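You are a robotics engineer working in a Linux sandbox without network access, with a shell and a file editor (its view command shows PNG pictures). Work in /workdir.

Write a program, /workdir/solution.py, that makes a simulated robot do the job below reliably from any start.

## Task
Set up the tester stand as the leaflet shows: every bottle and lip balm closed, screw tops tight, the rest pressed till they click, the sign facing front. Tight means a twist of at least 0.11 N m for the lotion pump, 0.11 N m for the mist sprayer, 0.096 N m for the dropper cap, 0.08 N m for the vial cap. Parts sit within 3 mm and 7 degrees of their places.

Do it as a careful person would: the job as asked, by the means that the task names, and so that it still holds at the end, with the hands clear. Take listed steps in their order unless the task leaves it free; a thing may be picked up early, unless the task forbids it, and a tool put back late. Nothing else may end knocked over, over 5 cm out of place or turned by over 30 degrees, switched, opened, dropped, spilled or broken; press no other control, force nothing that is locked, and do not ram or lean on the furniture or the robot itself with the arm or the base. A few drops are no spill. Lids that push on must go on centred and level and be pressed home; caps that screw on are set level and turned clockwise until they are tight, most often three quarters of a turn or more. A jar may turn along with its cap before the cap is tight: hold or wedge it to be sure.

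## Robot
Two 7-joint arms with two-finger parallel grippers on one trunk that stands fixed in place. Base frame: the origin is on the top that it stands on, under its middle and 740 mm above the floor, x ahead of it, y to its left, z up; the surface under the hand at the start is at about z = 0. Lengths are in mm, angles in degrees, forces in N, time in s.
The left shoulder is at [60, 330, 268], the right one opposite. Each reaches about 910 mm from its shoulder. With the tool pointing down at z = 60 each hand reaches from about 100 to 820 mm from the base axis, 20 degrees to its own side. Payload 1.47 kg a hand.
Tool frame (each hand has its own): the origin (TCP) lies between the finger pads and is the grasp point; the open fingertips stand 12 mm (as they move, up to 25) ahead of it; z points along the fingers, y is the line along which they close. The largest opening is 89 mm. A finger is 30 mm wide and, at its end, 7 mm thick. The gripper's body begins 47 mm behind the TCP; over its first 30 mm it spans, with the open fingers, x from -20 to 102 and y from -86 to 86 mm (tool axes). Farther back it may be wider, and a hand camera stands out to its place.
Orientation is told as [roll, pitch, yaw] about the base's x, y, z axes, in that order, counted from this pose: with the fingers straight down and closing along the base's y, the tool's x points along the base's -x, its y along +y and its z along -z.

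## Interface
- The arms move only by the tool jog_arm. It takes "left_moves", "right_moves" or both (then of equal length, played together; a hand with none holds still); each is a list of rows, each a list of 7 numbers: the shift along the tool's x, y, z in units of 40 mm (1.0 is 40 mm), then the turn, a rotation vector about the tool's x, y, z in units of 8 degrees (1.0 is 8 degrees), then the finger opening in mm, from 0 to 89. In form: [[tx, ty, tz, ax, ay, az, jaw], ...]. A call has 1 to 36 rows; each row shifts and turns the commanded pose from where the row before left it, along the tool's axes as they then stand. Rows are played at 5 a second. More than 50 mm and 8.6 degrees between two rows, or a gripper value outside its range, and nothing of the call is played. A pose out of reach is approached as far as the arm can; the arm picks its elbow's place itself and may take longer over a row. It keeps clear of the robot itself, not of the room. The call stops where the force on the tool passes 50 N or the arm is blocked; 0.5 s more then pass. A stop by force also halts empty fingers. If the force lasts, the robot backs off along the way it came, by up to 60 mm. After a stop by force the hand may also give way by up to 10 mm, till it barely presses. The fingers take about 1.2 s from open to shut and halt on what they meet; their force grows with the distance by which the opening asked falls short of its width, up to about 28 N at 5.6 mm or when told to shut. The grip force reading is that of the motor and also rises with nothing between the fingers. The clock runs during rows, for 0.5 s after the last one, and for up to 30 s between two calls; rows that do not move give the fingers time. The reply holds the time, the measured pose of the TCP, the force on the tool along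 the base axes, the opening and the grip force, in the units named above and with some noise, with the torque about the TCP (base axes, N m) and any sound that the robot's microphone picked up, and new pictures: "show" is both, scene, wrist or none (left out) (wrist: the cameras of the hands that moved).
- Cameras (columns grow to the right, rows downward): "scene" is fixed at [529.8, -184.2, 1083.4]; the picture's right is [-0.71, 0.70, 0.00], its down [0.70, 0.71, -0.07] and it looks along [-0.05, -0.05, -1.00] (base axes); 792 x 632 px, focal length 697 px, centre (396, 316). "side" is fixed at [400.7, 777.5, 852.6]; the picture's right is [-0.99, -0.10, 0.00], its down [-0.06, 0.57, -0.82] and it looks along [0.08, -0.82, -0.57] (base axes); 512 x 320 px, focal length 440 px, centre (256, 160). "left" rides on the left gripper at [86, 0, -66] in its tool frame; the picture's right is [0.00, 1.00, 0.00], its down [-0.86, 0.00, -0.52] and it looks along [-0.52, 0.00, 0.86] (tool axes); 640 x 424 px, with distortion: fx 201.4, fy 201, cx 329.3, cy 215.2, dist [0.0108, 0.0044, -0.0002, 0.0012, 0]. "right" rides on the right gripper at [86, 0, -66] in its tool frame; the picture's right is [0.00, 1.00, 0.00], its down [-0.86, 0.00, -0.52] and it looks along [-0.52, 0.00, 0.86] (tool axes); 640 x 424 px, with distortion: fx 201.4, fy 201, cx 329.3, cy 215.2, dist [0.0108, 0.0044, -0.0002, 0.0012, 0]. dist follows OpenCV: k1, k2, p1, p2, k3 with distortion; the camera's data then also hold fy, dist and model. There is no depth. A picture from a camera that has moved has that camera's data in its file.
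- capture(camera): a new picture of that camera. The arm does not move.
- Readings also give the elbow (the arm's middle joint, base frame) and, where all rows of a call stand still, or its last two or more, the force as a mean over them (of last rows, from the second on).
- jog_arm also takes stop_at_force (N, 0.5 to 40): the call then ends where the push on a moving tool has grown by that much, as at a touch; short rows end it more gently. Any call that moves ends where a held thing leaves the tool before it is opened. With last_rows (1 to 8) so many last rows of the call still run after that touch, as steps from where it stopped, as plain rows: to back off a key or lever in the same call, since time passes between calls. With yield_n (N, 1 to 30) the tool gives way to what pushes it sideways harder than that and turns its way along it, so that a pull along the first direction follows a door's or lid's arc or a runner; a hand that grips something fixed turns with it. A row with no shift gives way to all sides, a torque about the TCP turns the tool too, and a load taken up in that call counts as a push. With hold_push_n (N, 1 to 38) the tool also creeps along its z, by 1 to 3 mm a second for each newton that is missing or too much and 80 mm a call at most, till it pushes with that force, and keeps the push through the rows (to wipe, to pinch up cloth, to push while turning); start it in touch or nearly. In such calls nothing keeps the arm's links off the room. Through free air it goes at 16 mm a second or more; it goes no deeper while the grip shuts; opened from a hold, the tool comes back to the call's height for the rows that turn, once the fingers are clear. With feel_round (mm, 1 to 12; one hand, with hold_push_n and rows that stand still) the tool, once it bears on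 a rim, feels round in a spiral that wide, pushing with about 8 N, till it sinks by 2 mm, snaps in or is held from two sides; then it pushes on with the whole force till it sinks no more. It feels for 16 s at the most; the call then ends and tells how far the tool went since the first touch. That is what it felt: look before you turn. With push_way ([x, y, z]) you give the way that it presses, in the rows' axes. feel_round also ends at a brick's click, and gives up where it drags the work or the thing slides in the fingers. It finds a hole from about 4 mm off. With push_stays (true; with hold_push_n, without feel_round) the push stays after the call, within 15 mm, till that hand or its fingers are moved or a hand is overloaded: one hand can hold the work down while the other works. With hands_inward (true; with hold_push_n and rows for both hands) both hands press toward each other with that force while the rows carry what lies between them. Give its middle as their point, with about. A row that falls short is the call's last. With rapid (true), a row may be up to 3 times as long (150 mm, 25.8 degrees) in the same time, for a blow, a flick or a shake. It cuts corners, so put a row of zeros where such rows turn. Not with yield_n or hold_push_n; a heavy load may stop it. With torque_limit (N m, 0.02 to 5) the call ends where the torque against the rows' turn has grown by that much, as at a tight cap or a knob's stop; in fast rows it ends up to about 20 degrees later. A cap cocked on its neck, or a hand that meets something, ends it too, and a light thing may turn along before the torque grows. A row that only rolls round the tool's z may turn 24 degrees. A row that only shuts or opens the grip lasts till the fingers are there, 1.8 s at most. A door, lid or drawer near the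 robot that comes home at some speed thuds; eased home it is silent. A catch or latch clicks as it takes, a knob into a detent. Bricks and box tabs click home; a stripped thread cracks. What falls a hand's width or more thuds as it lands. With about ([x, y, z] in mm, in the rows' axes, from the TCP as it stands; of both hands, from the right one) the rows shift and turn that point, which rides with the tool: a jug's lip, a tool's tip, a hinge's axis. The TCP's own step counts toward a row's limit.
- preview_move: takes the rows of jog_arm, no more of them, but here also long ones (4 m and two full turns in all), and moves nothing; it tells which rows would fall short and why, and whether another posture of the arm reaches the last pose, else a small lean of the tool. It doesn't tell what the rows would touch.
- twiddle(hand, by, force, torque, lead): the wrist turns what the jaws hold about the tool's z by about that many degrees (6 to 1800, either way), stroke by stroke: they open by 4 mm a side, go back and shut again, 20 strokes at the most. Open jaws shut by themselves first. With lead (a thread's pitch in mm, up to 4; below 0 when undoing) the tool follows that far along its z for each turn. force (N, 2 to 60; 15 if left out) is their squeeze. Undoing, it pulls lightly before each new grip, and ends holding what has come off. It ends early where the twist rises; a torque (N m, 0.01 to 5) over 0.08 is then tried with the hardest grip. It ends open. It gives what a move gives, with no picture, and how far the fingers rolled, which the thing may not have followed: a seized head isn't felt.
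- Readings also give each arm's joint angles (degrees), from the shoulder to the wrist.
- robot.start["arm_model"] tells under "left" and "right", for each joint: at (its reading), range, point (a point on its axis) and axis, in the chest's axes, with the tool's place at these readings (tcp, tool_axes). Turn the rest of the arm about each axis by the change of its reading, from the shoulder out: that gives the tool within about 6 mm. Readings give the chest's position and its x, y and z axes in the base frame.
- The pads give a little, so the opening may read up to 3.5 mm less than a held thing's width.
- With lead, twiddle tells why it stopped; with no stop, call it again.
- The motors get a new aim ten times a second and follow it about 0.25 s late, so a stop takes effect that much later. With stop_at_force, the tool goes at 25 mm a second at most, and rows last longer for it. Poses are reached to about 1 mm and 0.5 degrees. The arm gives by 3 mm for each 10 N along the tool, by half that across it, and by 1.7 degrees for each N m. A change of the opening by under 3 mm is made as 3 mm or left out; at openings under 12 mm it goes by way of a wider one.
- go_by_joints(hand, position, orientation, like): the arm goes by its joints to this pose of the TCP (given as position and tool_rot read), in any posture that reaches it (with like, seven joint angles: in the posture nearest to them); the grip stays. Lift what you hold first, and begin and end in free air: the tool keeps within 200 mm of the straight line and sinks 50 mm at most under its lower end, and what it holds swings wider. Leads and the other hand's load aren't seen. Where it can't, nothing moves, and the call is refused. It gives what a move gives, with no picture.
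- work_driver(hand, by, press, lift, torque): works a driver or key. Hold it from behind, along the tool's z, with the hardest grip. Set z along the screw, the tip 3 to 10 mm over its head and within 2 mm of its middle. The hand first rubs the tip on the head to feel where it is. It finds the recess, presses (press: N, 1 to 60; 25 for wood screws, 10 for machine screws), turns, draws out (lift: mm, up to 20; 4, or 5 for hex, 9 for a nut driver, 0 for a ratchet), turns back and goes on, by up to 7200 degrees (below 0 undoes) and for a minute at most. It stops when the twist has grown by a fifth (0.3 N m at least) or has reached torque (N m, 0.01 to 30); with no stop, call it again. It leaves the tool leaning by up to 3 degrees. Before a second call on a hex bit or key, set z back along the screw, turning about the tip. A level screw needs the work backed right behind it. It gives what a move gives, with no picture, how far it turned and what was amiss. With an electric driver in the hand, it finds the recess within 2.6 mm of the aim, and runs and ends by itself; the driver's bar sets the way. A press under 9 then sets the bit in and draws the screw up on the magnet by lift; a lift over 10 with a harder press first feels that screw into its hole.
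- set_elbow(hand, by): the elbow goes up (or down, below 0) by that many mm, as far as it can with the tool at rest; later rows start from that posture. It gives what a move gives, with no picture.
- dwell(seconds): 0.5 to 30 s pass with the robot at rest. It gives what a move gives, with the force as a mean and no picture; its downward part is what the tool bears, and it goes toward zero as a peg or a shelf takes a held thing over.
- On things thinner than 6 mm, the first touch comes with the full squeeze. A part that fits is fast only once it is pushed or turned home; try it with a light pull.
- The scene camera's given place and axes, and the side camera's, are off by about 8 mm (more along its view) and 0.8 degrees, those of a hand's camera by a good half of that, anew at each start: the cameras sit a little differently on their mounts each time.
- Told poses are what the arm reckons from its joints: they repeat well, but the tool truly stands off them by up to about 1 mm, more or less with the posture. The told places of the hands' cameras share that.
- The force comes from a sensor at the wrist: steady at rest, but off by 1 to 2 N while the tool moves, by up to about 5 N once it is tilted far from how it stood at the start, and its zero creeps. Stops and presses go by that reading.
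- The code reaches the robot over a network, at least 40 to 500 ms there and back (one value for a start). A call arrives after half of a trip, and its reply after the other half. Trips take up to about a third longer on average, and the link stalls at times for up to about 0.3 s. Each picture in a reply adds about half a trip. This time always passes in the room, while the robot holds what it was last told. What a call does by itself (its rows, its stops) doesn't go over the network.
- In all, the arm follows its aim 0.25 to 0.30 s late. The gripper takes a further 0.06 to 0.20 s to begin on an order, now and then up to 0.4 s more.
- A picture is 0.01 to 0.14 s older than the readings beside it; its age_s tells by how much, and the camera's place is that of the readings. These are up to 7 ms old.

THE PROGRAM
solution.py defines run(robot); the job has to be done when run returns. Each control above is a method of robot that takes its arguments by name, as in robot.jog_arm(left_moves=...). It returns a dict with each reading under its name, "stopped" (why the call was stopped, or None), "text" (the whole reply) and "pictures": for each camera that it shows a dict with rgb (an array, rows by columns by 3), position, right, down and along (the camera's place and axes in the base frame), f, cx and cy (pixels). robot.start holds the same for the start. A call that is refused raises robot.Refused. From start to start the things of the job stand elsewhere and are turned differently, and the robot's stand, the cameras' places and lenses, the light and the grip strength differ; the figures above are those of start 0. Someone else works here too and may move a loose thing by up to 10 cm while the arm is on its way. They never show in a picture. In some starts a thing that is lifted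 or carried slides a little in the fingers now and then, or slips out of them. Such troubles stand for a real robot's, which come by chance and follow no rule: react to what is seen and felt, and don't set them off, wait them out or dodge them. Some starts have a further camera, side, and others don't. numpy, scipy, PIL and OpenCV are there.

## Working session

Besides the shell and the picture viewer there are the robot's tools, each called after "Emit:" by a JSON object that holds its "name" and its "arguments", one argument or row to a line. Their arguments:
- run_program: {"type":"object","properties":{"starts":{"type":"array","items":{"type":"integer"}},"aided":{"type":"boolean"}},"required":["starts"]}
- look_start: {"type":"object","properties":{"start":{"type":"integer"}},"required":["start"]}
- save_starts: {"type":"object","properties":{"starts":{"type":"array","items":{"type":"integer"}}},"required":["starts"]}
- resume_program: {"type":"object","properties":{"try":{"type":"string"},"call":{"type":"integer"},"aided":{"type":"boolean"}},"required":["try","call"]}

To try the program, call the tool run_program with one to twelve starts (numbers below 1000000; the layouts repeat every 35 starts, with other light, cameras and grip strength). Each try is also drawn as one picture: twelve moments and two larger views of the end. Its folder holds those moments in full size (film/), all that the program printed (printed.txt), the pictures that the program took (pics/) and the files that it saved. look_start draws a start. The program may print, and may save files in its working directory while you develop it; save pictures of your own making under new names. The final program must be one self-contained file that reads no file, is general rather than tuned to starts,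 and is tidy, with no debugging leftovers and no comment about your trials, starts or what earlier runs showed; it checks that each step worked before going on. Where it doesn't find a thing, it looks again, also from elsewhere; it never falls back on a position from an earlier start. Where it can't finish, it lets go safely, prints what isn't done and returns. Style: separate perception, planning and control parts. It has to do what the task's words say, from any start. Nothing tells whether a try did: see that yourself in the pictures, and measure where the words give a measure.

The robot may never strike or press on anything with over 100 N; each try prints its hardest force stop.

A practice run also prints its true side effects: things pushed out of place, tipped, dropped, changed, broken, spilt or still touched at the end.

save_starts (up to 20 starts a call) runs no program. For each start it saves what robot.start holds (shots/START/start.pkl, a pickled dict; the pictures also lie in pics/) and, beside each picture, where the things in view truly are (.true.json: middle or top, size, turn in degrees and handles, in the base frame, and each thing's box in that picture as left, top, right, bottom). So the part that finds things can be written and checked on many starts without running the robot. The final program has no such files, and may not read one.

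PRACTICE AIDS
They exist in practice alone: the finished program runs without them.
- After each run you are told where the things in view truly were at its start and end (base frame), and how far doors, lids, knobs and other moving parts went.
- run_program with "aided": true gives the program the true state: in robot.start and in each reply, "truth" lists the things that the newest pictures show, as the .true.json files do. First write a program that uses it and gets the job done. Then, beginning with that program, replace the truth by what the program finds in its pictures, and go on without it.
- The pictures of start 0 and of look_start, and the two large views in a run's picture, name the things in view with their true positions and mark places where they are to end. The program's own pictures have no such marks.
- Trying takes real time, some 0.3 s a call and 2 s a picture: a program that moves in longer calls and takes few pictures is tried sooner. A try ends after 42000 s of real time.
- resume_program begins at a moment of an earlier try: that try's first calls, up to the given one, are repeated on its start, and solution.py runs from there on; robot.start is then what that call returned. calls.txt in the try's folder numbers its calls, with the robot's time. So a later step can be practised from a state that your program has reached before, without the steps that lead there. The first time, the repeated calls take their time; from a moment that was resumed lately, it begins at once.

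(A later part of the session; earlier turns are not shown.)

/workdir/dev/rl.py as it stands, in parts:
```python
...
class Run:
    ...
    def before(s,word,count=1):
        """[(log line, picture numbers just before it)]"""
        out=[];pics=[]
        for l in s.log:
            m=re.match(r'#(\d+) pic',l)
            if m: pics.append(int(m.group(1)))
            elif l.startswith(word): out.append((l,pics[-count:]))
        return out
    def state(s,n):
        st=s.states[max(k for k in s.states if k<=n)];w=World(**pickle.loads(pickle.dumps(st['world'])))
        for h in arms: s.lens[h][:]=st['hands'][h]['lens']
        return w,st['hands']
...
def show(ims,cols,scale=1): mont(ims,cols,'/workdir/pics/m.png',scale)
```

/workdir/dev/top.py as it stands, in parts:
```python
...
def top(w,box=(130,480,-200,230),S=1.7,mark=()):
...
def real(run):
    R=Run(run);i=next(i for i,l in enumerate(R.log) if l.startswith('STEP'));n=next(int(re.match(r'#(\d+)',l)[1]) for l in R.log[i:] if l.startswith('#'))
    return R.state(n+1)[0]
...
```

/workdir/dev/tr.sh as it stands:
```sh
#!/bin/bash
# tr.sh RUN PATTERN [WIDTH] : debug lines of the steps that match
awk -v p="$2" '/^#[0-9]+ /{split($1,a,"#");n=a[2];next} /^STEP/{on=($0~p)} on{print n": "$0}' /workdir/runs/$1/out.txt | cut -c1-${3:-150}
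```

Emit:
{"name": "run_program", "arguments": {
  "starts": [0,3,5,6,7,9,10,11,12]
}}

```text
start 0: the program ran to its end; ended at 1581 s after 1052 calls; force stops 0; side effects: none; picture: runs/032_start0/film.png
truly, at the start (base frame, mm): lotion bottle middle [591.0, -527.0, 53.0], turned 135.0 degrees; mist bottle middle [640.0, -576.0, 48.0], turned 135.0 degrees; serum bottle middle [683.0, -618.0, 40.0], turned 135.0 degrees; scent vial middle [615.0, -215.0, 40.0], turned 170.0 degrees; lip balm tube middle [682.0, -350.0, 38.0], turned 8.0 degrees; lip balm tube middle [753.0, -531.0, 38.0], turned -63.0 degrees; lip balm tube middle [737.0, -584.0, 38.0], turned -96.0 degrees; lip balm tube middle [627.0, -259.0, 38.0], turned -117.0 degrees; header sign middle [432.0, -417.0, 63.0], turned 135.0 degrees; lotion pump middle [358.0, -106.0, 22.0], turned -116.0 degrees; wide clear cover middle [436.0, -153.0, 22.0], turned 108.0 degrees; mist sprayer middle [274.0, -218.0, 60.0], turned 135.0 degrees; slim clear cover middle [156.0, -156.0, 11.0], turned -116.0 degrees; dropper cap middle [350.0, -261.0, 20.0], turned -123.0 degrees; roller insert middle [279.0, -16.0, 8.0], turned -61.0 degrees; vial cap middle [339.0, -51.0, 19.0], turned 75.0 degrees
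truly, at the end (base frame, mm): lotion bottle middle [569.0, -409.0, 79.0], turned 119.0 degrees; mist bottle middle [521.0, -362.0, 74.0], turned 128.0 degrees; serum bottle middle [477.0, -315.0, 66.0], turned 96.0 degrees; scent vial middle [436.0, -275.0, 66.0], turned 149.0 degrees; lip balm tube middle [611.0, -366.0, 46.0], turned -13.0 degrees; lip balm tube middle [569.0, -323.0, 46.0], turned -173.0 degrees; lip balm tube middle [527.0, -281.0, 46.0], turned -26.0 degrees; lip balm tube middle [484.0, -238.0, 46.0], turned -107.0 degrees; header sign middle [474.0, -374.0, 89.0], turned 135.0 degrees; lotion pump middle [569.0, -409.0, 97.0], turned 114.0 degrees; wide clear cover middle [569.0, -409.0, 141.0], turned 53.0 degrees; mist sprayer middle [521.0, -362.0, 92.0], turned 176.0 degrees; slim clear cover middle [521.0, -362.0, 131.0], turned 83.0 degrees; dropper cap middle [367.0, -271.0, 20.0], turned -33.0 degrees; roller insert middle [436.0, -275.0, 101.0], turned 93.0 degrees; vial cap middle [436.0, -275.0, 101.0], turned -40.0 degrees
Trouble: the serum bottle slipped out of the fingers.
Trouble: no way is found to bring the dropper cap to its place.
Trouble: no way is found to bring the dropper cap to its place.
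Trouble: no way is found to bring the dropper cap to its place.
Trouble: no way is found to bring the dropper cap to its place.
Trouble: no way is found to bring the dropper cap to its place.
Trouble: the slim cover is held upside down.
Not done: dropper cap.
CPU 171 WALL 3072 calls 1052

start 3: the program ran to its end; ended at 1514 s after 999 calls; force stops 0; side effects: none; picture: runs/032_start3/film.png
truly, at the start (base frame, mm): lotion bottle middle [591.0, -513.0, 53.0], turned 64.0 degrees; mist bottle middle [640.0, -576.0, 48.0], turned 135.0 degrees; serum bottle middle [683.0, -618.0, 40.0], turned 135.0 degrees; scent vial middle [680.0, -287.0, 40.0], turned -40.0 degrees; lip balm tube middle [785.0, -490.0, 38.0], turned 141.0 degrees; lip balm tube middle [509.0, -505.0, 38.0], turned 83.0 degrees; lip balm tube middle [784.0, -541.0, 38.0], turned -19.0 degrees; lip balm tube middle [798.0, -400.0, 38.0], turned 156.0 degrees; header sign middle [432.0, -417.0, 63.0], turned 135.0 degrees; lotion pump middle [151.0, -186.0, 14.0], turned -84.0 degrees; wide clear cover middle [312.0, -244.0, 22.0], turned 58.0 degrees; mist sprayer middle [274.0, -218.0, 60.0], turned 135.0 degrees; slim clear cover middle [337.0, -19.0, 19.0], turned 95.0 degrees; dropper cap middle [456.0, -68.0, 20.0], turned -17.0 degrees; roller insert middle [236.0, -191.0, 16.0], turned 40.0 degrees; vial cap middle [250.0, -304.0, 11.0], turned 3.0 degrees
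truly, at the end (base frame, mm): lotion bottle middle [572.0, -409.0, 79.0], turned 46.0 degrees; mist bottle middle [523.0, -360.0, 74.0], turned 124.0 degrees; serum bottle middle [478.0, -314.0, 66.0], turned 161.0 degrees; scent vial middle [438.0, -273.0, 66.0], turned -77.0 degrees; lip balm tube middle [613.0, -365.0, 46.0], turned 51.0 degrees; lip balm tube middle [570.0, -322.0, 46.0], turned -7.0 degrees; lip balm tube middle [528.0, -280.0, 46.0], turned -149.0 degrees; lip balm tube middle [486.0, -237.0, 46.0], turned -165.0 degrees; header sign middle [475.0, -373.0, 89.0], turned 135.0 degrees; lotion pump middle [572.0, -409.0, 97.0], turned 114.0 degrees; wide clear cover middle [572.0, -409.0, 141.0], turned 92.0 degrees; mist sprayer middle [523.0, -360.0, 92.0], turned 143.0 degrees; slim clear cover middle [523.0, -360.0, 131.0], turned 84.0 degrees; dropper cap middle [478.0, -314.0, 85.0], turned -21.0 degrees; roller insert middle [438.0, -273.0, 101.0], turned 10.0 degrees; vial cap middle [438.0, -273.0, 101.0], turned 61.0 degrees
Trouble: the slim cover is held upside down.
The stand is set up.
CPU 194 WALL 3084 calls 999

start 5: the program ran to its end; ended at 1835 s after 1085 calls; force stops 0; side effects: none; picture: runs/032_start5/film.png
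truly, at the start (base frame, mm): lotion bottle middle [590.0, -527.0, 53.0], turned 135.0 degrees; mist bottle middle [640.0, -576.0, 48.0], turned 135.0 degrees; serum bottle middle [693.0, -611.0, 40.0], turned 14.0 degrees; scent vial middle [834.0, -572.0, 10.0], turned -131.0 degrees; lip balm tube middle [798.0, -442.0, 38.0], turned 29.0 degrees; lip balm tube middle [620.0, -653.0, 30.0], turned 87.0 degrees; lip balm tube middle [766.0, -612.0, 30.0], turned 140.0 degrees; lip balm tube middle [716.0, -359.0, 38.0], turned -141.0 degrees; header sign middle [431.0, -417.0, 63.0], turned 135.0 degrees; lotion pump middle [307.0, -41.0, 13.0], turned 80.0 degrees; wide clear cover middle [195.0, -84.0, 14.0], turned -169.0 degrees; mist sprayer middle [274.0, -218.0, 60.0], turned 135.0 degrees; slim clear cover middle [377.0, -32.0, 19.0], turned -31.0 degrees; dropper cap middle [297.0, -296.0, 20.0], turned 16.0 degrees; roller insert middle [212.0, -139.0, 15.0], turned -61.0 degrees; vial cap middle [270.0, -172.0, 19.0], turned -121.0 degrees
truly, at the end (base frame, mm): lotion bottle middle [570.0, -410.0, 79.0], turned 129.0 degrees; mist bottle middle [521.0, -361.0, 74.0], turned 122.0 degrees; serum bottle middle [476.0, -316.0, 66.0], turned 27.0 degrees; scent vial middle [436.0, -276.0, 66.0], turned 85.0 degrees; lip balm tube middle [611.0, -366.0, 46.0], turned -80.0 degrees; lip balm tube middle [569.0, -323.0, 46.0], turned 88.0 degrees; lip balm tube middle [526.0, -280.0, 46.0], turned 50.0 degrees; lip balm tube middle [484.0, -238.0, 46.0], turned -151.0 degrees; header sign middle [471.0, -378.0, 89.0], turned 135.0 degrees; lotion pump middle [570.0, -410.0, 97.0], turned 104.0 degrees; wide clear cover middle [570.0, -410.0, 141.0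], turned 111.0 degrees; mist sprayer middle [521.0, -361.0, 92.0], turned 142.0 degrees; slim clear cover middle [521.0, -361.0, 131.0], turned 82.0 degrees; dropper cap middle [476.0, -316.0, 85.0], turned 75.0 degrees; roller insert middle [436.0, -276.0, 101.0], turned 106.0 degrees; vial cap middle [436.0, -276.0, 101.0], turned 1.0 degrees
Trouble: the slim cover is held upside down.
The stand is set up.
CPU 200 WALL 3532 calls 1085

start 6: the program ran to its end; ended at 1896 s after 1108 calls; force stops 0; side effects: none; picture: runs/032_start6/film.png
truly, at the start (base frame, mm): lotion bottle middle [590.0, -527.0, 53.0], turned 135.0 degrees; mist bottle middle [640.0, -576.0, 48.0], turned 135.0 degrees; serum bottle middle [686.0, -635.0, 40.0], turned 148.0 degrees; scent vial middle [512.0, -175.0, 40.0], turned 5.0 degrees; lip balm tube middle [794.0, -483.0, 38.0], turned 51.0 degrees; lip balm tube middle [496.0, -561.0, 8.0], turned 130.0 degrees; lip balm tube middle [442.0, -499.0, 8.0], turned 132.0 degrees; lip balm tube middle [619.0, -274.0, 38.0], turned 169.0 degrees; header sign middle [431.0, -417.0, 63.0], turned 135.0 degrees; lotion pump middle [243.0, -18.0, 13.0], turned 131.0 degrees; wide clear cover middle [467.0, -66.0, 22.0], turned 116.0 degrees; mist sprayer middle [274.0, -218.0, 60.0], turned 135.0 degrees; slim clear cover middle [399.0, -167.0, 19.0], turned 62.0 degrees; dropper cap middle [248.0, -59.0, 11.0], turned 120.0 degrees; roller insert middle [175.0, -97.0, 8.0], turned 92.0 degrees; vial cap middle [229.0, -287.0, 11.0], turned 88.0 degrees
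truly, at the end (base frame, mm): lotion bottle middle [570.0, -409.0, 79.0], turned 135.0 degrees; mist bottle middle [522.0, -361.0, 74.0], turned 125.0 degrees; serum bottle middle [477.0, -316.0, 66.0], turned 154.0 degrees; scent vial middle [436.0, -275.0, 66.0], turned -18.0 degrees; lip balm tube middle [612.0, -366.0, 46.0], turned -49.0 degrees; lip balm tube middle [570.0, -323.0, 46.0], turned 134.0 degrees; lip balm tube middle [526.0, -280.0, 46.0], turned 168.0 degrees; lip balm tube middle [484.0, -238.0, 46.0], turned -161.0 degrees; header sign middle [474.0, -375.0, 89.0], turned 135.0 degrees; lotion pump middle [570.0, -409.0, 97.0], turned 121.0 degrees; wide clear cover middle [570.0, -409.0, 141.0], turned 61.0 degrees; mist sprayer middle [522.0, -361.0, 92.0], turned 71.0 degrees; slim clear cover middle [522.0, -361.0, 131.0], turned 76.0 degrees; dropper cap middle [477.0, -316.0, 85.0], turned 171.0 degrees; roller insert middle [436.0, -275.0, 101.0], turned 68.0 degrees; vial cap middle [436.0, -275.0, 101.0], turned 71.0 degrees
Trouble: the slim cover is held upside down.
Trouble: the vial cap is held upside down.
The stand is set up.
CPU 152 WALL 3721 calls 1108

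start 7: the program ran to its end; ended at 1675 s after 1061 calls; force stops 0; side effects: none; picture: runs/032_start7/film.png
truly, at the start (base frame, mm): lotion bottle middle [575.0, -507.0, 53.0], turned -43.0 degrees; mist bottle middle [640.0, -576.0, 48.0], turned 135.0 degrees; serum bottle middle [701.0, -653.0, 40.0], turned 178.0 degrees; scent vial middle [756.0, -402.0, 40.0], turned 96.0 degrees; lip balm tube middle [712.0, -333.0, 38.0], turned -75.0 degrees; lip balm tube middle [453.0, -177.0, 38.0], turned 161.0 degrees; lip balm tube middle [824.0, -472.0, 38.0], turned 19.0 degrees; lip balm tube middle [776.0, -547.0, 38.0], turned -160.0 degrees; header sign middle [431.0, -417.0, 63.0], turned 135.0 degrees; lotion pump middle [395.0, -221.0, 22.0], turned -111.0 degrees; wide clear cover middle [354.0, 11.0, 22.0], turned 140.0 degrees; mist sprayer middle [274.0, -218.0, 60.0], turned 135.0 degrees; slim clear cover middle [293.0, -254.0, 19.0], turned -29.0 degrees; dropper cap middle [202.0, -245.0, 12.0], turned 176.0 degrees; roller insert middle [261.0, -318.0, 8.0], turned -116.0 degrees; vial cap middle [254.0, -135.0, 19.0], turned 150.0 degrees
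truly, at the end (base frame, mm): lotion bottle middle [570.0, -410.0, 79.0], turned -55.0 degrees; mist bottle middle [521.0, -361.0, 74.0], turned 106.0 degrees; serum bottle middle [476.0, -315.0, 66.0], turned -179.0 degrees; scent vial middle [436.0, -275.0, 66.0], turned 68.0 degrees; lip balm tube middle [611.0, -365.0, 46.0], turned -125.0 degrees; lip balm tube middle [569.0, -323.0, 46.0], turned 81.0 degrees; lip balm tube middle [527.0, -281.0, 46.0], turned -121.0 degrees; lip balm tube middle [484.0, -238.0, 46.0], turned 110.0 degrees; header sign middle [477.0, -373.0, 89.0], turned 135.0 degrees; lotion pump middle [570.0, -410.0, 97.0], turned 109.0 degrees; wide clear cover middle [570.0, -410.0, 141.0], turned 65.0 degrees; mist sprayer middle [521.0, -361.0, 92.0], turned 100.0 degrees; slim clear cover middle [521.0, -361.0, 131.0], turned 58.0 degrees; dropper cap middle [476.0, -315.0, 85.0], turned 54.0 degrees; roller insert middle [436.0, -275.0, 101.0], turned 91.0 degrees; vial cap middle [436.0, -275.0, 101.0], turned 84.0 degrees
Trouble: the slim cover is held upside down.
The stand is set up.
CPU 264 WALL 3472 calls 1061

start 9: the program ran to its end; ended at 1572 s after 1021 calls; force stops 0; side effects: none; picture: runs/032_start9/film.png
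truly, at the start (base frame, mm): lotion bottle middle [591.0, -527.0, 53.0], turned 135.0 degrees; mist bottle middle [668.0, -627.0, 48.0], turned -70.0 degrees; serum bottle middle [710.0, -667.0, 32.0], turned -167.0 degrees; scent vial middle [564.0, -222.0, 40.0], turned 28.0 degrees; lip balm tube middle [801.0, -486.0, 38.0], turned -154.0 degrees; lip balm tube middle [751.0, -587.0, 38.0], turned -81.0 degrees; lip balm tube middle [705.0, -593.0, 38.0], turned -126.0 degrees; lip balm tube middle [756.0, -497.0, 38.0], turned 139.0 degrees; header sign middle [432.0, -417.0, 63.0], turned 135.0 degrees; lotion pump middle [345.0, -248.0, 22.0], turned 179.0 degrees; wide clear cover middle [230.0, -51.0, 14.0], turned -107.0 degrees; mist sprayer middle [274.0, -218.0, 60.0], turned 135.0 degrees; slim clear cover middle [256.0, -117.0, 19.0], turned -117.0 degrees; dropper cap middle [330.0, 16.0, 12.0], turned 173.0 degrees; roller insert middle [363.0, -208.0, 16.0], turned 159.0 degrees; vial cap middle [402.0, -63.0, 19.0], turned -132.0 degrees
truly, at the end (base frame, mm): lotion bottle middle [570.0, -408.0, 79.0], turned 134.0 degrees; mist bottle middle [522.0, -360.0, 74.0], turned -88.0 degrees; serum bottle middle [478.0, -315.0, 66.0], turned 12.0 degrees; scent vial middle [436.0, -274.0, 66.0], turned 5.0 degrees; lip balm tube middle [612.0, -365.0, 46.0], turned 66.0 degrees; lip balm tube middle [569.0, -323.0, 46.0], turned 129.0 degrees; lip balm tube middle [528.0, -280.0, 46.0], turned -155.0 degrees; lip balm tube middle [485.0, -238.0, 46.0], turned 41.0 degrees; header sign middle [475.0, -375.0, 89.0], turned 135.0 degrees; lotion pump middle [570.0, -408.0, 97.0], turned 53.0 degrees; wide clear cover middle [570.0, -408.0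, 141.0], turned 133.0 degrees; mist sprayer middle [522.0, -360.0, 92.0], turned 98.0 degrees; slim clear cover middle [522.0, -360.0, 131.0], turned -122.0 degrees; dropper cap middle [478.0, -315.0, 85.0], turned 124.0 degrees; roller insert middle [436.0, -274.0, 101.0], turned 41.0 degrees; vial cap middle [436.0, -274.0, 101.0], turned 88.0 degrees
Trouble: the fingers closed to 10 mm where the roller insert should be.
Trouble: the slim cover is held upside down.
The stand is set up.
CPU 138 WALL 3351 calls 1021

start 10: the program ran to its end; ended at 1844 s after 1227 calls; force stops 0; side effects: none; picture: runs/032_start10/film.png
truly, at the start (base frame, mm): lotion bottle middle [591.0, -527.0, 53.0], turned 135.0 degrees; mist bottle middle [640.0, -576.0, 48.0], turned 135.0 degrees; serum bottle middle [683.0, -618.0, 40.0], turned 135.0 degrees; scent vial middle [659.0, -661.0, 40.0], turned 64.0 degrees; lip balm tube middle [692.0, -377.0, 38.0], turned -51.0 degrees; lip balm tube middle [551.0, -197.0, 38.0], turned -22.0 degrees; lip balm tube middle [794.0, -517.0, 38.0], turned -25.0 degrees; lip balm tube middle [695.0, -452.0, 38.0], turned -104.0 degrees; header sign middle [432.0, -417.0, 63.0], turned 135.0 degrees; lotion pump middle [440.0, -115.0, 22.0], turned 0.0 degrees; wide clear cover middle [401.0, -81.0, 22.0], turned 158.0 degrees; mist sprayer middle [274.0, -218.0, 60.0], turned 135.0 degrees; slim clear cover middle [396.0, -10.0, 19.0], turned -75.0 degrees; dropper cap middle [294.0, -301.0, 20.0], turned 127.0 degrees; roller insert middle [172.0, -207.0, 8.0], turned 31.0 degrees; vial cap middle [333.0, 54.0, 11.0], turned -165.0 degrees
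truly, at the end (base frame, mm): lotion bottle middle [571.0, -410.0, 79.0], turned 139.0 degrees; mist bottle middle [523.0, -361.0, 74.0], turned 117.0 degrees; serum bottle middle [477.0, -315.0, 66.0], turned 164.0 degrees; scent vial middle [437.0, -275.0, 66.0], turned 47.0 degrees; lip balm tube middle [612.0, -365.0, 46.0], turned -142.0 degrees; lip balm tube middle [569.0, -323.0, 46.0], turned -72.0 degrees; lip balm tube middle [527.0, -281.0, 46.0], turned -156.0 degrees; lip balm tube middle [485.0, -238.0, 46.0], turned -84.0 degrees; header sign middle [475.0, -375.0, 89.0], turned 135.0 degrees; lotion pump middle [571.0, -410.0, 97.0], turned 97.0 degrees; wide clear cover middle [571.0, -410.0, 141.0], turned 87.0 degrees; mist sprayer middle [523.0, -361.0, 92.0], turned 145.0 degrees; slim clear cover middle [523.0, -361.0, 131.0], turned 93.0 degrees; dropper cap middle [149.0, -378.0, 12.0], turned -148.0 degrees; roller insert middle [437.0, -275.0, 101.0], turned -91.0 degrees; vial cap middle [437.0, -275.0, 101.0], turned 88.0 degrees
A view is left out: the right arm finds no free way.
Trouble: no way is found to bring the dropper cap to its place.
Trouble: no way is found to bring the dropper cap to its place.
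Trouble: no way is found to bring the dropper cap to its place.
Trouble: no way is found to bring the dropper cap to its place.
Trouble: no way is found to bring the dropper cap to its place.
Trouble: the roller insert does not click.
Trouble: the fingertips do not find the roller insert.
Trouble: the pink cap does not go into its place.
Trouble: the pink cap is held upside down.
Trouble: the sign is no longer where it was.
Not done: dropper cap.
CPU 202 WALL 3566 calls 1227

start 11: the program ran to its end; ended at 1604 s after 998 calls; force stops 0; side effects: none; picture: runs/032_start11/film.png
truly, at the start (base frame, mm): lotion bottle middle [591.0, -527.0, 53.0], turned 135.0 degrees; mist bottle middle [650.0, -560.0, 48.0], turned -140.0 degrees; serum bottle middle [683.0, -618.0, 40.0], turned 135.0 degrees; scent vial middle [590.0, -594.0, 40.0], turned -132.0 degrees; lip balm tube middle [765.0, -453.0, 38.0], turned 106.0 degrees; lip balm tube middle [750.0, -552.0, 38.0], turned -164.0 degrees; lip balm tube middle [625.0, -654.0, 30.0], turned 10.0 degrees; lip balm tube middle [617.0, -263.0, 38.0], turned -161.0 degrees; header sign middle [432.0, -417.0, 63.0], turned 135.0 degrees; lotion pump middle [239.0, -266.0, 22.0], turned -143.0 degrees; wide clear cover middle [164.0, -109.0, 14.0], turned 179.0 degrees; mist sprayer middle [274.0, -218.0, 60.0], turned 135.0 degrees; slim clear cover middle [214.0, -207.0, 19.0], turned 40.0 degrees; dropper cap middle [312.0, -159.0, 20.0], turned -172.0 degrees; roller insert middle [453.0, -130.0, 16.0], turned 76.0 degrees; vial cap middle [423.0, -86.0, 19.0], turned -96.0 degrees
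truly, at the end (base frame, mm): lotion bottle middle [570.0, -409.0, 79.0], turned 121.0 degrees; mist bottle middle [522.0, -361.0, 74.0], turned -174.0 degrees; serum bottle middle [476.0, -315.0, 66.0], turned 153.0 degrees; scent vial middle [436.0, -274.0, 66.0], turned -136.0 degrees; lip balm tube middle [611.0, -365.0, 46.0], turned 39.0 degrees; lip balm tube middle [569.0, -323.0, 46.0], turned 106.0 degrees; lip balm tube middle [527.0, -280.0, 46.0], turned 21.0 degrees; lip balm tube middle [484.0, -238.0, 46.0], turned 179.0 degrees; header sign middle [472.0, -378.0, 89.0], turned 135.0 degrees; lotion pump middle [570.0, -409.0, 97.0], turned 150.0 degrees; wide clear cover middle [570.0, -409.0, 141.0], turned 29.0 degrees; mist sprayer middle [522.0, -361.0, 92.0], turned 141.0 degrees; slim clear cover middle [522.0, -361.0, 131.0], turned 52.0 degrees; dropper cap middle [476.0, -315.0, 85.0], turned -32.0 degrees; roller insert middle [436.0, -274.0, 101.0], turned 23.0 degrees; vial cap middle [436.0, -274.0, 101.0], turned 53.0 degrees
Trouble: the right arm was stopped on its way (stopped (right hand): the held thing left the tool; the commanded pose is now the measured one).
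Putting down: the pink tube slipped out of the fingers.
The stand is set up.
CPU 165 WALL 3127 calls 998

start 12: the program ran to its end; ended at 2172 s after 1162 calls; force stops 0; side effects: none; picture: runs/032_start12/film.png
truly, at the start (base frame, mm): lotion bottle middle [591.0, -527.0, 53.0], turned 135.0 degrees; mist bottle middle [640.0, -576.0, 48.0], turned 135.0 degrees; serum bottle middle [683.0, -618.0, 40.0], turned 135.0 degrees; scent vial middle [574.0, -186.0, 40.0], turned -8.0 degrees; lip balm tube middle [748.0, -581.0, 38.0], turned 149.0 degrees; lip balm tube middle [662.0, -521.0, 38.0], turned -160.0 degrees; lip balm tube middle [810.0, -517.0, 38.0], turned 145.0 degrees; lip balm tube middle [711.0, -689.0, 8.0], turned -135.0 degrees; header sign middle [432.0, -417.0, 63.0], turned 135.0 degrees; lotion pump middle [140.0, -142.0, 14.0], turned -56.0 degrees; wide clear cover middle [347.0, -22.0, 22.0], turned -40.0 degrees; mist sprayer middle [274.0, -218.0, 60.0], turned 135.0 degrees; slim clear cover middle [368.0, -113.0, 19.0], turned -129.0 degrees; dropper cap middle [302.0, -246.0, 20.0], turned -36.0 degrees; roller insert middle [269.0, -296.0, 9.0], turned -149.0 degrees; vial cap middle [467.0, -118.0, 19.0], turned -78.0 degrees
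truly, at the end (base frame, mm): lotion bottle middle [570.0, -408.0, 79.0], turned 66.0 degrees; mist bottle middle [522.0, -362.0, 74.0], turned 70.0 degrees; serum bottle middle [478.0, -315.0, 66.0], turned 168.0 degrees; scent vial middle [437.0, -275.0, 66.0], turned -49.0 degrees; lip balm tube middle [612.0, -365.0, 46.0], turned 20.0 degrees; lip balm tube middle [570.0, -322.0, 46.0], turned -160.0 degrees; lip balm tube middle [527.0, -280.0, 46.0], turned 34.0 degrees; lip balm tube middle [485.0, -237.0, 46.0], turned -167.0 degrees; header sign middle [474.0, -375.0, 89.0], turned 135.0 degrees; lotion pump middle [570.0, -408.0, 97.0], turned -14.0 degrees; wide clear cover middle [570.0, -408.0, 141.0], turned -110.0 degrees; mist sprayer middle [522.0, -362.0, 92.0], turned 100.0 degrees; slim clear cover middle [522.0, -362.0, 131.0], turned 60.0 degrees; dropper cap middle [478.0, -315.0, 85.0], turned 97.0 degrees; roller insert middle [437.0, -275.0, 101.0], turned 102.0 degrees; vial cap middle [437.0, -275.0, 101.0], turned 83.0 degrees
Trouble: the fingers closed to 24 mm where the purple cap should be.
Trouble: the fingers closed to 24 mm where the purple cap should be.
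Trouble: the purple cap is held upside down.
The stand is set up.
CPU 193 WALL 4024 calls 1162
```

```bash
cd /workdir/runs; for s in 3 5 7 11; do echo == $s; awk '/^STEP sign/{p=1} p' 032_start$s/out.txt | grep -v "pic right" | grep -E -A7 "^(PLAN|STAND)" | grep -v "^--" | grep -v "go_by" | cut -c1-150 | tail -16; done
```

```text
== 3
PLAN sign 2.5 right span4 [ -0.1   0.7 110. ] (-180, 0, 22, 2.0) (-180, 0, 22, 0.5)
#977 1489s R jog1  p[413.5,-436.2,166.2] r[-0,-5,45] F[-0.3,0.6,-0.7] M[-0.080,-0.060,-0.020] w22.3 g0 
SIGHT sign 0.98 0.98 n62 d0.50 [-0.3 -0.5  0. ]
#980 1493s R jog4  p[433.7,-416.1,145.7] r[0,-0,135] F[-0.5,0.7,-1.2] M[-0.110,-0.090,0.000] w22.3 g0 
SIGHT sign 0.94 0.95 n112 d0.35 [-0.   0.   0.1]
#982 1495s R jog5 {'stop_at_force': 4.0} p[432.1,-416.4,128.6] r[0,-0,135] F[-0.5,0.8,-0.9] M[-0.120,-0.080,-0.010] w22.3 g0 
#983 1496s R jog3 {'stop_at_force': 4.0} p[432.6,-416.3,117.9] r[0,0,134] F[-0.4,0.5,-0.9] M[-0.070,-0.070,-0.010] w22.3 g0 
STAND 0.83 [-0.   0.2 -0.3]
#993 1504s R jog2  p[475.9,-374.3,167.5] r[-1,-0,135] F[-0.3,0.6,-1.3] M[-0.100,-0.060,-0.020] w4.0 g26 
#994 1506s R jog2 {'stop_at_force': 6.0} p[475.3,-373.7,158.9] r[-0,0,135] F[-0.2,0.6,-1.5] M[-0.080,-0.060,-0.010] w4.0 g25 
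#995 1510s R jog18 {'stop_at_force': 6.0} p[475.4,-373.7,143.4] r[-0,0,134] F[-1.0,0.6,0.2] M[-0.070,0.100,0.050] w4.0 g26 STOP17 touch
INSERT sign gap -1.0 foot 32.1 [-0.   0.1]
#996 1511s R jog1  p[475.3,-373.7,143.4] r[-0,0,134] F[-0.2,0.8,-0.7] M[-0.120,-0.040,-0.010] w22.0 g0 
#997 1512s R jog5  p[475.3,-373.7,277.1] r[-0,0,134] F[-0.3,0.6,-1.1] M[-0.080,-0.060,-0.010] w22.0 g0 
SEATED sign 0.98 n62 d0.41 [-0.2 -0.1  0. ] [ 0.1 60.7 34. ]
== 5
PLAN sign 2.5 right span4 [  0.1   0.8 110. ] (-180, 0, 22, 1.9) (-180, 0, 22, 0.6)
#1063 1807s R jog1  p[413.5,-435.8,166.0] r[0,-5,45] F[1.0,-0.5,-0.7] M[0.100,0.170,0.020] w22.2 g0 
SIGHT sign 1.00 1.00 n67 d0.43 [ 0.4 -0.3 -0. ]
#1066 1812s R jog4  p[432.1,-418.1,145.5] r[0,0,135] F[0.4,-0.4,-1.0] M[0.080,0.070,0.020] w22.2 g0 
SIGHT sign 0.97 0.96 n112 d0.35 [-0.3  0.4  0.1]
#1068 1814s R jog5 {'stop_at_force': 4.0} p[433.1,-418.7,130.1] r[-1,0,135] F[0.6,0.0,-1.0] M[0.000,0.120,0.010] w22.2 g0 
#1069 1815s R jog4 {'stop_at_force': 4.0} p[432.4,-417.0,116.9] r[-1,-0,135] F[0.5,-0.4,-0.8] M[0.070,0.100,0.010] w22.2 g0 
STAND 0.86 [ 0.6  0.1 -0.4]
#1079 1826s R jog2  p[475.3,-374.5,165.7] r[-0,-0,135] F[0.8,-0.1,-1.8] M[0.010,0.150,0.010] w3.9 g25 
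#1080 1827s R jog2 {'stop_at_force': 6.0} p[474.7,-375.6,157.8] r[-0,-1,135] F[0.5,-0.4,-1.7] M[0.070,0.110,0.010] w3.9 g26 
#1081 1830s R jog18 {'stop_at_force': 6.0} p[475.3,-374.7,143.6] r[0,-0,135] F[0.1,-0.2,-0.3] M[0.040,0.090,0.000] w3.9 g26 STOP15 touch
INSERT sign gap 0.7 foot 34.0 [0.4 0.5]
#1082 1832s R jog1  p[475.3,-374.7,143.6] r[0,-0,135] F[0.4,-0.5,-0.8] M[0.080,0.090,0.010] w21.8 g0 
#1083 1834s R jog5  p[474.6,-375.5,276.8] r[0,-0,135] F[0.5,-0.4,-1.6] M[0.070,0.110,0.000] w21.8 g0 
SEATED sign 0.45 n65 d1.28 [-0.1 -0.6 -0. ] [-0.4 61.  34. ]
== 7
PLAN sign 2.4 right span4 [ -0.3   0.6 110.1] (-180, 0, 22, 2.0) (-180, 0, 22, 0.5)
#1039 1650s R jog1  p[412.0,-436.6,166.0] r[0,-5,45] F[0.3,0.5,0.5] M[-0.090,0.040,0.010] w21.8 g0 
SIGHT sign 1.00 1.00 n68 d0.45 [-0.1 -0.   0. ]
#1042 1654s R jog4  p[432.4,-417.0,145.0] r[0,0,135] F[0.4,0.6,0.5] M[-0.100,0.020,0.010] w21.8 g0 
SIGHT sign 0.91 0.95 n123 d0.35 [-0.3  0.3 -0.1]
#1044 1656s R jog5 {'stop_at_force': 4.0} p[430.3,-417.4,129.0] r[0,0,135] F[-0.2,0.8,0.5] M[-0.120,-0.030,0.030] w21.8 g0 
#1045 1657s R jog3 {'stop_at_force': 4.0} p[431.3,-417.0,117.2] r[-0,0,135] F[0.2,0.7,0.2] M[-0.100,0.020,0.020] w21.8 g0 
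STAND 0.82 [ 0.4  0.5 -0.1]
#1055 1666s R jog2  p[473.5,-374.6,166.1] r[1,0,135] F[-0.3,0.5,0.2] M[-0.080,-0.050,0.020] w3.8 g25 
#1056 1666s R jog2 {'stop_at_force': 6.0} p[472.9,-373.8,158.0] r[1,0,135] F[0.0,0.6,0.3] M[-0.060,-0.040,0.040] w3.8 g26 
#1057 1671s R jog19 {'stop_at_force': 6.0} p[474.8,-374.3,142.9] r[1,0,135] F[0.6,0.8,0.1] M[-0.090,-0.150,0.090] w3.8 g26 STOP18 touch
INSERT sign gap -0.0 foot 32.9 [ 1.2 -0.1]
#1058 1672s R jog1  p[473.9,-374.6,142.8] r[1,1,135] F[0.0,0.4,0.1] M[-0.070,-0.010,0.020] w22.1 g0 
#1059 1674s R jog5  p[474.0,-375.5,276.1] r[1,1,135] F[-0.3,0.3,0.3] M[-0.050,-0.060,0.020] w22.1 g0 
SEATED sign 0.41 n66 d1.49 [ 0.3  0.4 -0. ] [ 0. 60. 34.]
== 11
PLAN sign 2.4 right span4 [  0.2   0.5 110.1] (-180, 0, 22, 2.0) (-180, 0, 22, 0.5)
#976 1577s R jog1  p[413.2,-435.7,166.1] r[-0,-5,45] F[0.4,0.6,-0.1] M[-0.070,0.040,-0.040] w22.0 g0 
SIGHT sign 1.00 1.00 n60 d0.49 [0.4 0.2 0. ]
#979 1581s R jog4  p[433.0,-417.3,145.5] r[-0,-0,135] F[0.2,0.5,0.1] M[-0.060,0.020,-0.040] w22.0 g0 
SIGHT sign 0.98 0.96 n107 d0.35 [-0.  -0.1  0.1]
#981 1583s R jog5 {'stop_at_force': 4.0} p[432.5,-416.9,129.4] r[0,-0,135] F[0.4,0.4,0.0] M[-0.050,0.040,-0.030] w22.0 g0 
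#982 1585s R jog3 {'stop_at_force': 4.0} p[432.9,-417.3,118.4] r[-0,-0,135] F[0.2,0.5,0.0] M[-0.060,0.010,-0.040] w22.0 g0 
STAND 0.85 [ 0.9  0.2 -0.1]
#992 1594s R jog2  p[475.4,-373.0,166.7] r[-0,0,135] F[0.3,0.4,-0.4] M[-0.060,0.010,-0.040] w4.0 g26 
#993 1596s R jog2 {'stop_at_force': 6.0} p[475.4,-375.0,159.6] r[-0,0,135] F[0.3,0.5,-0.4] M[-0.060,0.030,-0.040] w4.0 g26 
#994 1600s R jog19 {'stop_at_force': 6.0} p[475.5,-374.9,144.2] r[-0,0,135] F[-0.4,0.6,0.2] M[-0.020,0.100,-0.030] w4.0 g25 STOP18 touch
INSERT sign gap 0.0 foot 33.8 [ 0.4 -0.4]
#995 1601s R jog1  p[475.1,-374.5,144.4] r[-0,0,135] F[0.3,0.3,0.0] M[-0.020,0.020,-0.040] w22.0 g0 
#996 1603s R jog5  p[474.2,-374.0,276.8] r[-1,1,135] F[0.4,0.4,-0.2] M[-0.040,0.050,-0.050] w22.0 g0 
SEATED sign 0.41 n63 d0.52 [0.1 0.  0. ] [-0.1 60.4 34. ]
```

```bash
cd /workdir/dev; ./tr.sh 032_start0 "dropper cap" 150 | head -8;  ./tr.sh 032_start10 "dropper cap" 150 | head -12; cat > a1.py <<'E'
from top import *
ims=[]
for s,name in((0,'dropper cap'),(10,'dropper cap')):
    R=Run(f'032_start{s}');n=R.before('LOCATE '+name)[-1][1][-1];w,_=R.state(n+1);pickle.dump(dict(vars(w)),open(f'worlds/hard{s}_b.pkl','wb'));ims.append(top(w,(70,440,-100,320),1.5,mark=[name]))
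for s in(6,7,9,10,11,12): pickle.dump(dict(vars(real(f'032_start{s}'))),open(f'worlds/{s}.pkl','wb'))
show(ims,2)
E
python a1.py
```

```text
407: STEP dropper cap
421: LOCATE dropper cap {'vial cap'} [147.   72.   19.6] [-0.6 -0.3 -0. ] h-124 t90
422: Trouble: no way is found to bring the dropper cap to its place.
422: STEP dropper cap
431: LOCATE dropper cap {'vial cap'} [146.8  71.9  19.6] [ 0.2 -0.1 -0.1] h-124 t90
432: Trouble: no way is found to bring the dropper cap to its place.
432: STEP dropper cap
439: LOCATE dropper cap {'vial cap'} [147.1  71.6  19.9] [0.  0.5 0.3] h-124 t90
314: STEP dropper cap
330: A view is left out: the right arm finds no free way.
332: LOCATE dropper cap set() [239.4 289.9  11.4] [ 15.2 -15.6  -1.2] h122 t90
333: Trouble: no way is found to bring the dropper cap to its place.
333: STEP dropper cap
337: LOCATE dropper cap set() [238.7 290.2  11.5] [ 0.3 -0.7  0. ] h122 t90
338: Trouble: no way is found to bring the dropper cap to its place.
338: STEP dropper cap
342: LOCATE dropper cap set() [238.5 290.3  11.5] [ 0.  -0.2  0. ] h122 t90
343: Trouble: no way is found to bring the dropper cap to its place.
343: STEP dropper cap
347: LOCATE dropper cap set() [239.  290.1  11.4] [-0.2  0.5 -0. ] h122 t90
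```

View /workdir/pics/m.png

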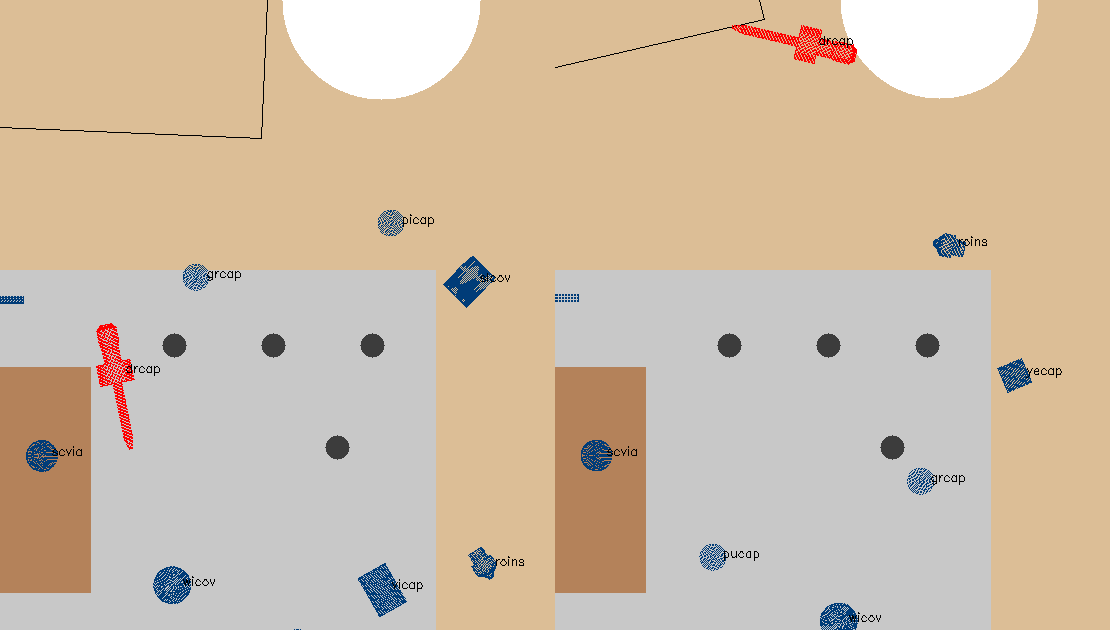

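```bash
cd /workdir/dev; wc -l src/*.py; cat build.py
```

```text
   169 src/a_geometry.py
   125 src/b_robot.py
   189 src/c_things.py
    85 src/d2_parts.py
   368 src/d3_search.py
   200 src/d4_judge.py
   410 src/d_vision.py
   633 src/e_planning.py
   218 src/f_control.py
   148 src/g_scout.py
   322 src/h_skills.py
   146 src/i_job.py
  3013 total
# NOTES (keep up to date; context gets compacted)
## Task facts
Leaflet steps (keep order): 1 stand (already there) 2 bottles into upper holes (lotion,mist,serum,vial from -u to +u) 3 pump/sprayer/dropper (screw), roller (press)
4 wide cover(lotion), slim cover(mist), vial cap(screw) 5 tubes pink,yellow,green,purple 6 balm caps (same colours) 7 sign in slot. No labels in leaflet -> yaw free.
Stand frame S: origin stand centre on table, u = base yaw 135, v = back (base 225). start0 origin (515.55,-332.75); starts 1,14,25,31: (480.4,-296.9).
Stand u+-130, v -75..75, step at v=-15, z 30 / 50; upper holes v=16.4 u=-92,-24,40,98 r=21,18,15,11.3 floor z=34; lower holes v=-43.6 u=+-30,+-90 r 9.3; slot v 56.8..64.2 u+-86
Mat u+-360, v -180..140, z=8 (things on it wake and roll slowly once anything on it is touched). Sign starts at v=120 (170x4x110, z 8..118). Table: v>-228,u>-505. Wall v~565, cork board ~535 (elbow hit it at v=482!).
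Posts (u,v,top): A(173,87,~102) B(252,90, holds sprayer) C(318,90,66) D(295,21.5,20); rings r~12.5 h~16 at u=-185.5,-245.5 v=-55.5; u=-186,-246,-306 v=11.4
Truth list lacks balm caps; its yaw is useless for lying things. Lying at start: pump,dropper,roller,vial cap,slim cover nearly always; wide cover, serum, vial, tubes sometimes.
## Robot
xArm7; j7 dead zone when camera side points to own shoulder. jog = min-norm IK (predictable), go_by_joints = linear in joints. tip(w)=sqrt(3025-(w/2-9)^2)-30.
TR(yaw,tilt): tilt>0 camera side up; camera side dir = yaw+180. Camera looks straight down at tilt 31. Table-level tilt range about -40..65.
Hand cam mount error up to 9 mm along view, f 0.5%, centre 1-2 px: calibrate on the stand edges (0.2 px).
Exploration helpers: dev/xk.py, dev/xv.py (not for the final file). Write logs to a file (printed tail costs tokens). Each run reply costs ~1.3k tokens per start.
"""python build.py [final]: concatenates src into /workdir/solution.py (with logging and DEBUG lines unless final)."""
import sys,re
order='a_geometry b_robot c_things d_vision d2_parts d3_search d4_judge e_planning f_control g_scout h_skills i_job'.split()
final='final' in sys.argv;out=[]
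for n in order:
    t=open(f'/workdir/dev/src/{n}.py').read()
    t=re.sub(r'^from \w+ import \*\n','',t,flags=re.M)
    if final: t=''.join(l for l in t.splitlines(True) if not l.rstrip().endswith('# DEBUG'))
    out.append(t.rstrip('\n'))
s='\n\n\n'.join(out)+'\n'
if not final:
    s+='''

_run = run
def run(robot):
    import sys, traceback, time
    sys.path.insert(0, "/workdir/dev")
    import harness
    r = harness.Logged(robot)
    init = Job.__init__
    def hooked(self, robot):
        init(self, robot); r.job = self
        harness.restore(self, globals())
    Job.__init__ = hooked
    try:
        _run(r)
    except Exception:
        traceback.print_exc(file=r.out)
    print("CPU", round(time.process_time()), "WALL", round(time.time() - r.t0), "calls", r.n)
    sys.stdout = r.real
    print("".join(l for l in open("out.txt") if l.startswith(("Trouble", "Not done", "The stand", "Giving", "CPU", "Traceback", "Putting", "A view")))[-700:])
'''
open('/workdir/solution.py','w').write(s);print(len(s.splitlines()),'lines')
x=[a for a in sys.argv[1:] if a.endswith('.py')]
if x: open('/workdir/solution.py','a').write('\n'+open(x[0]).read()+'\nJob.carry_out=experiment\n')
```

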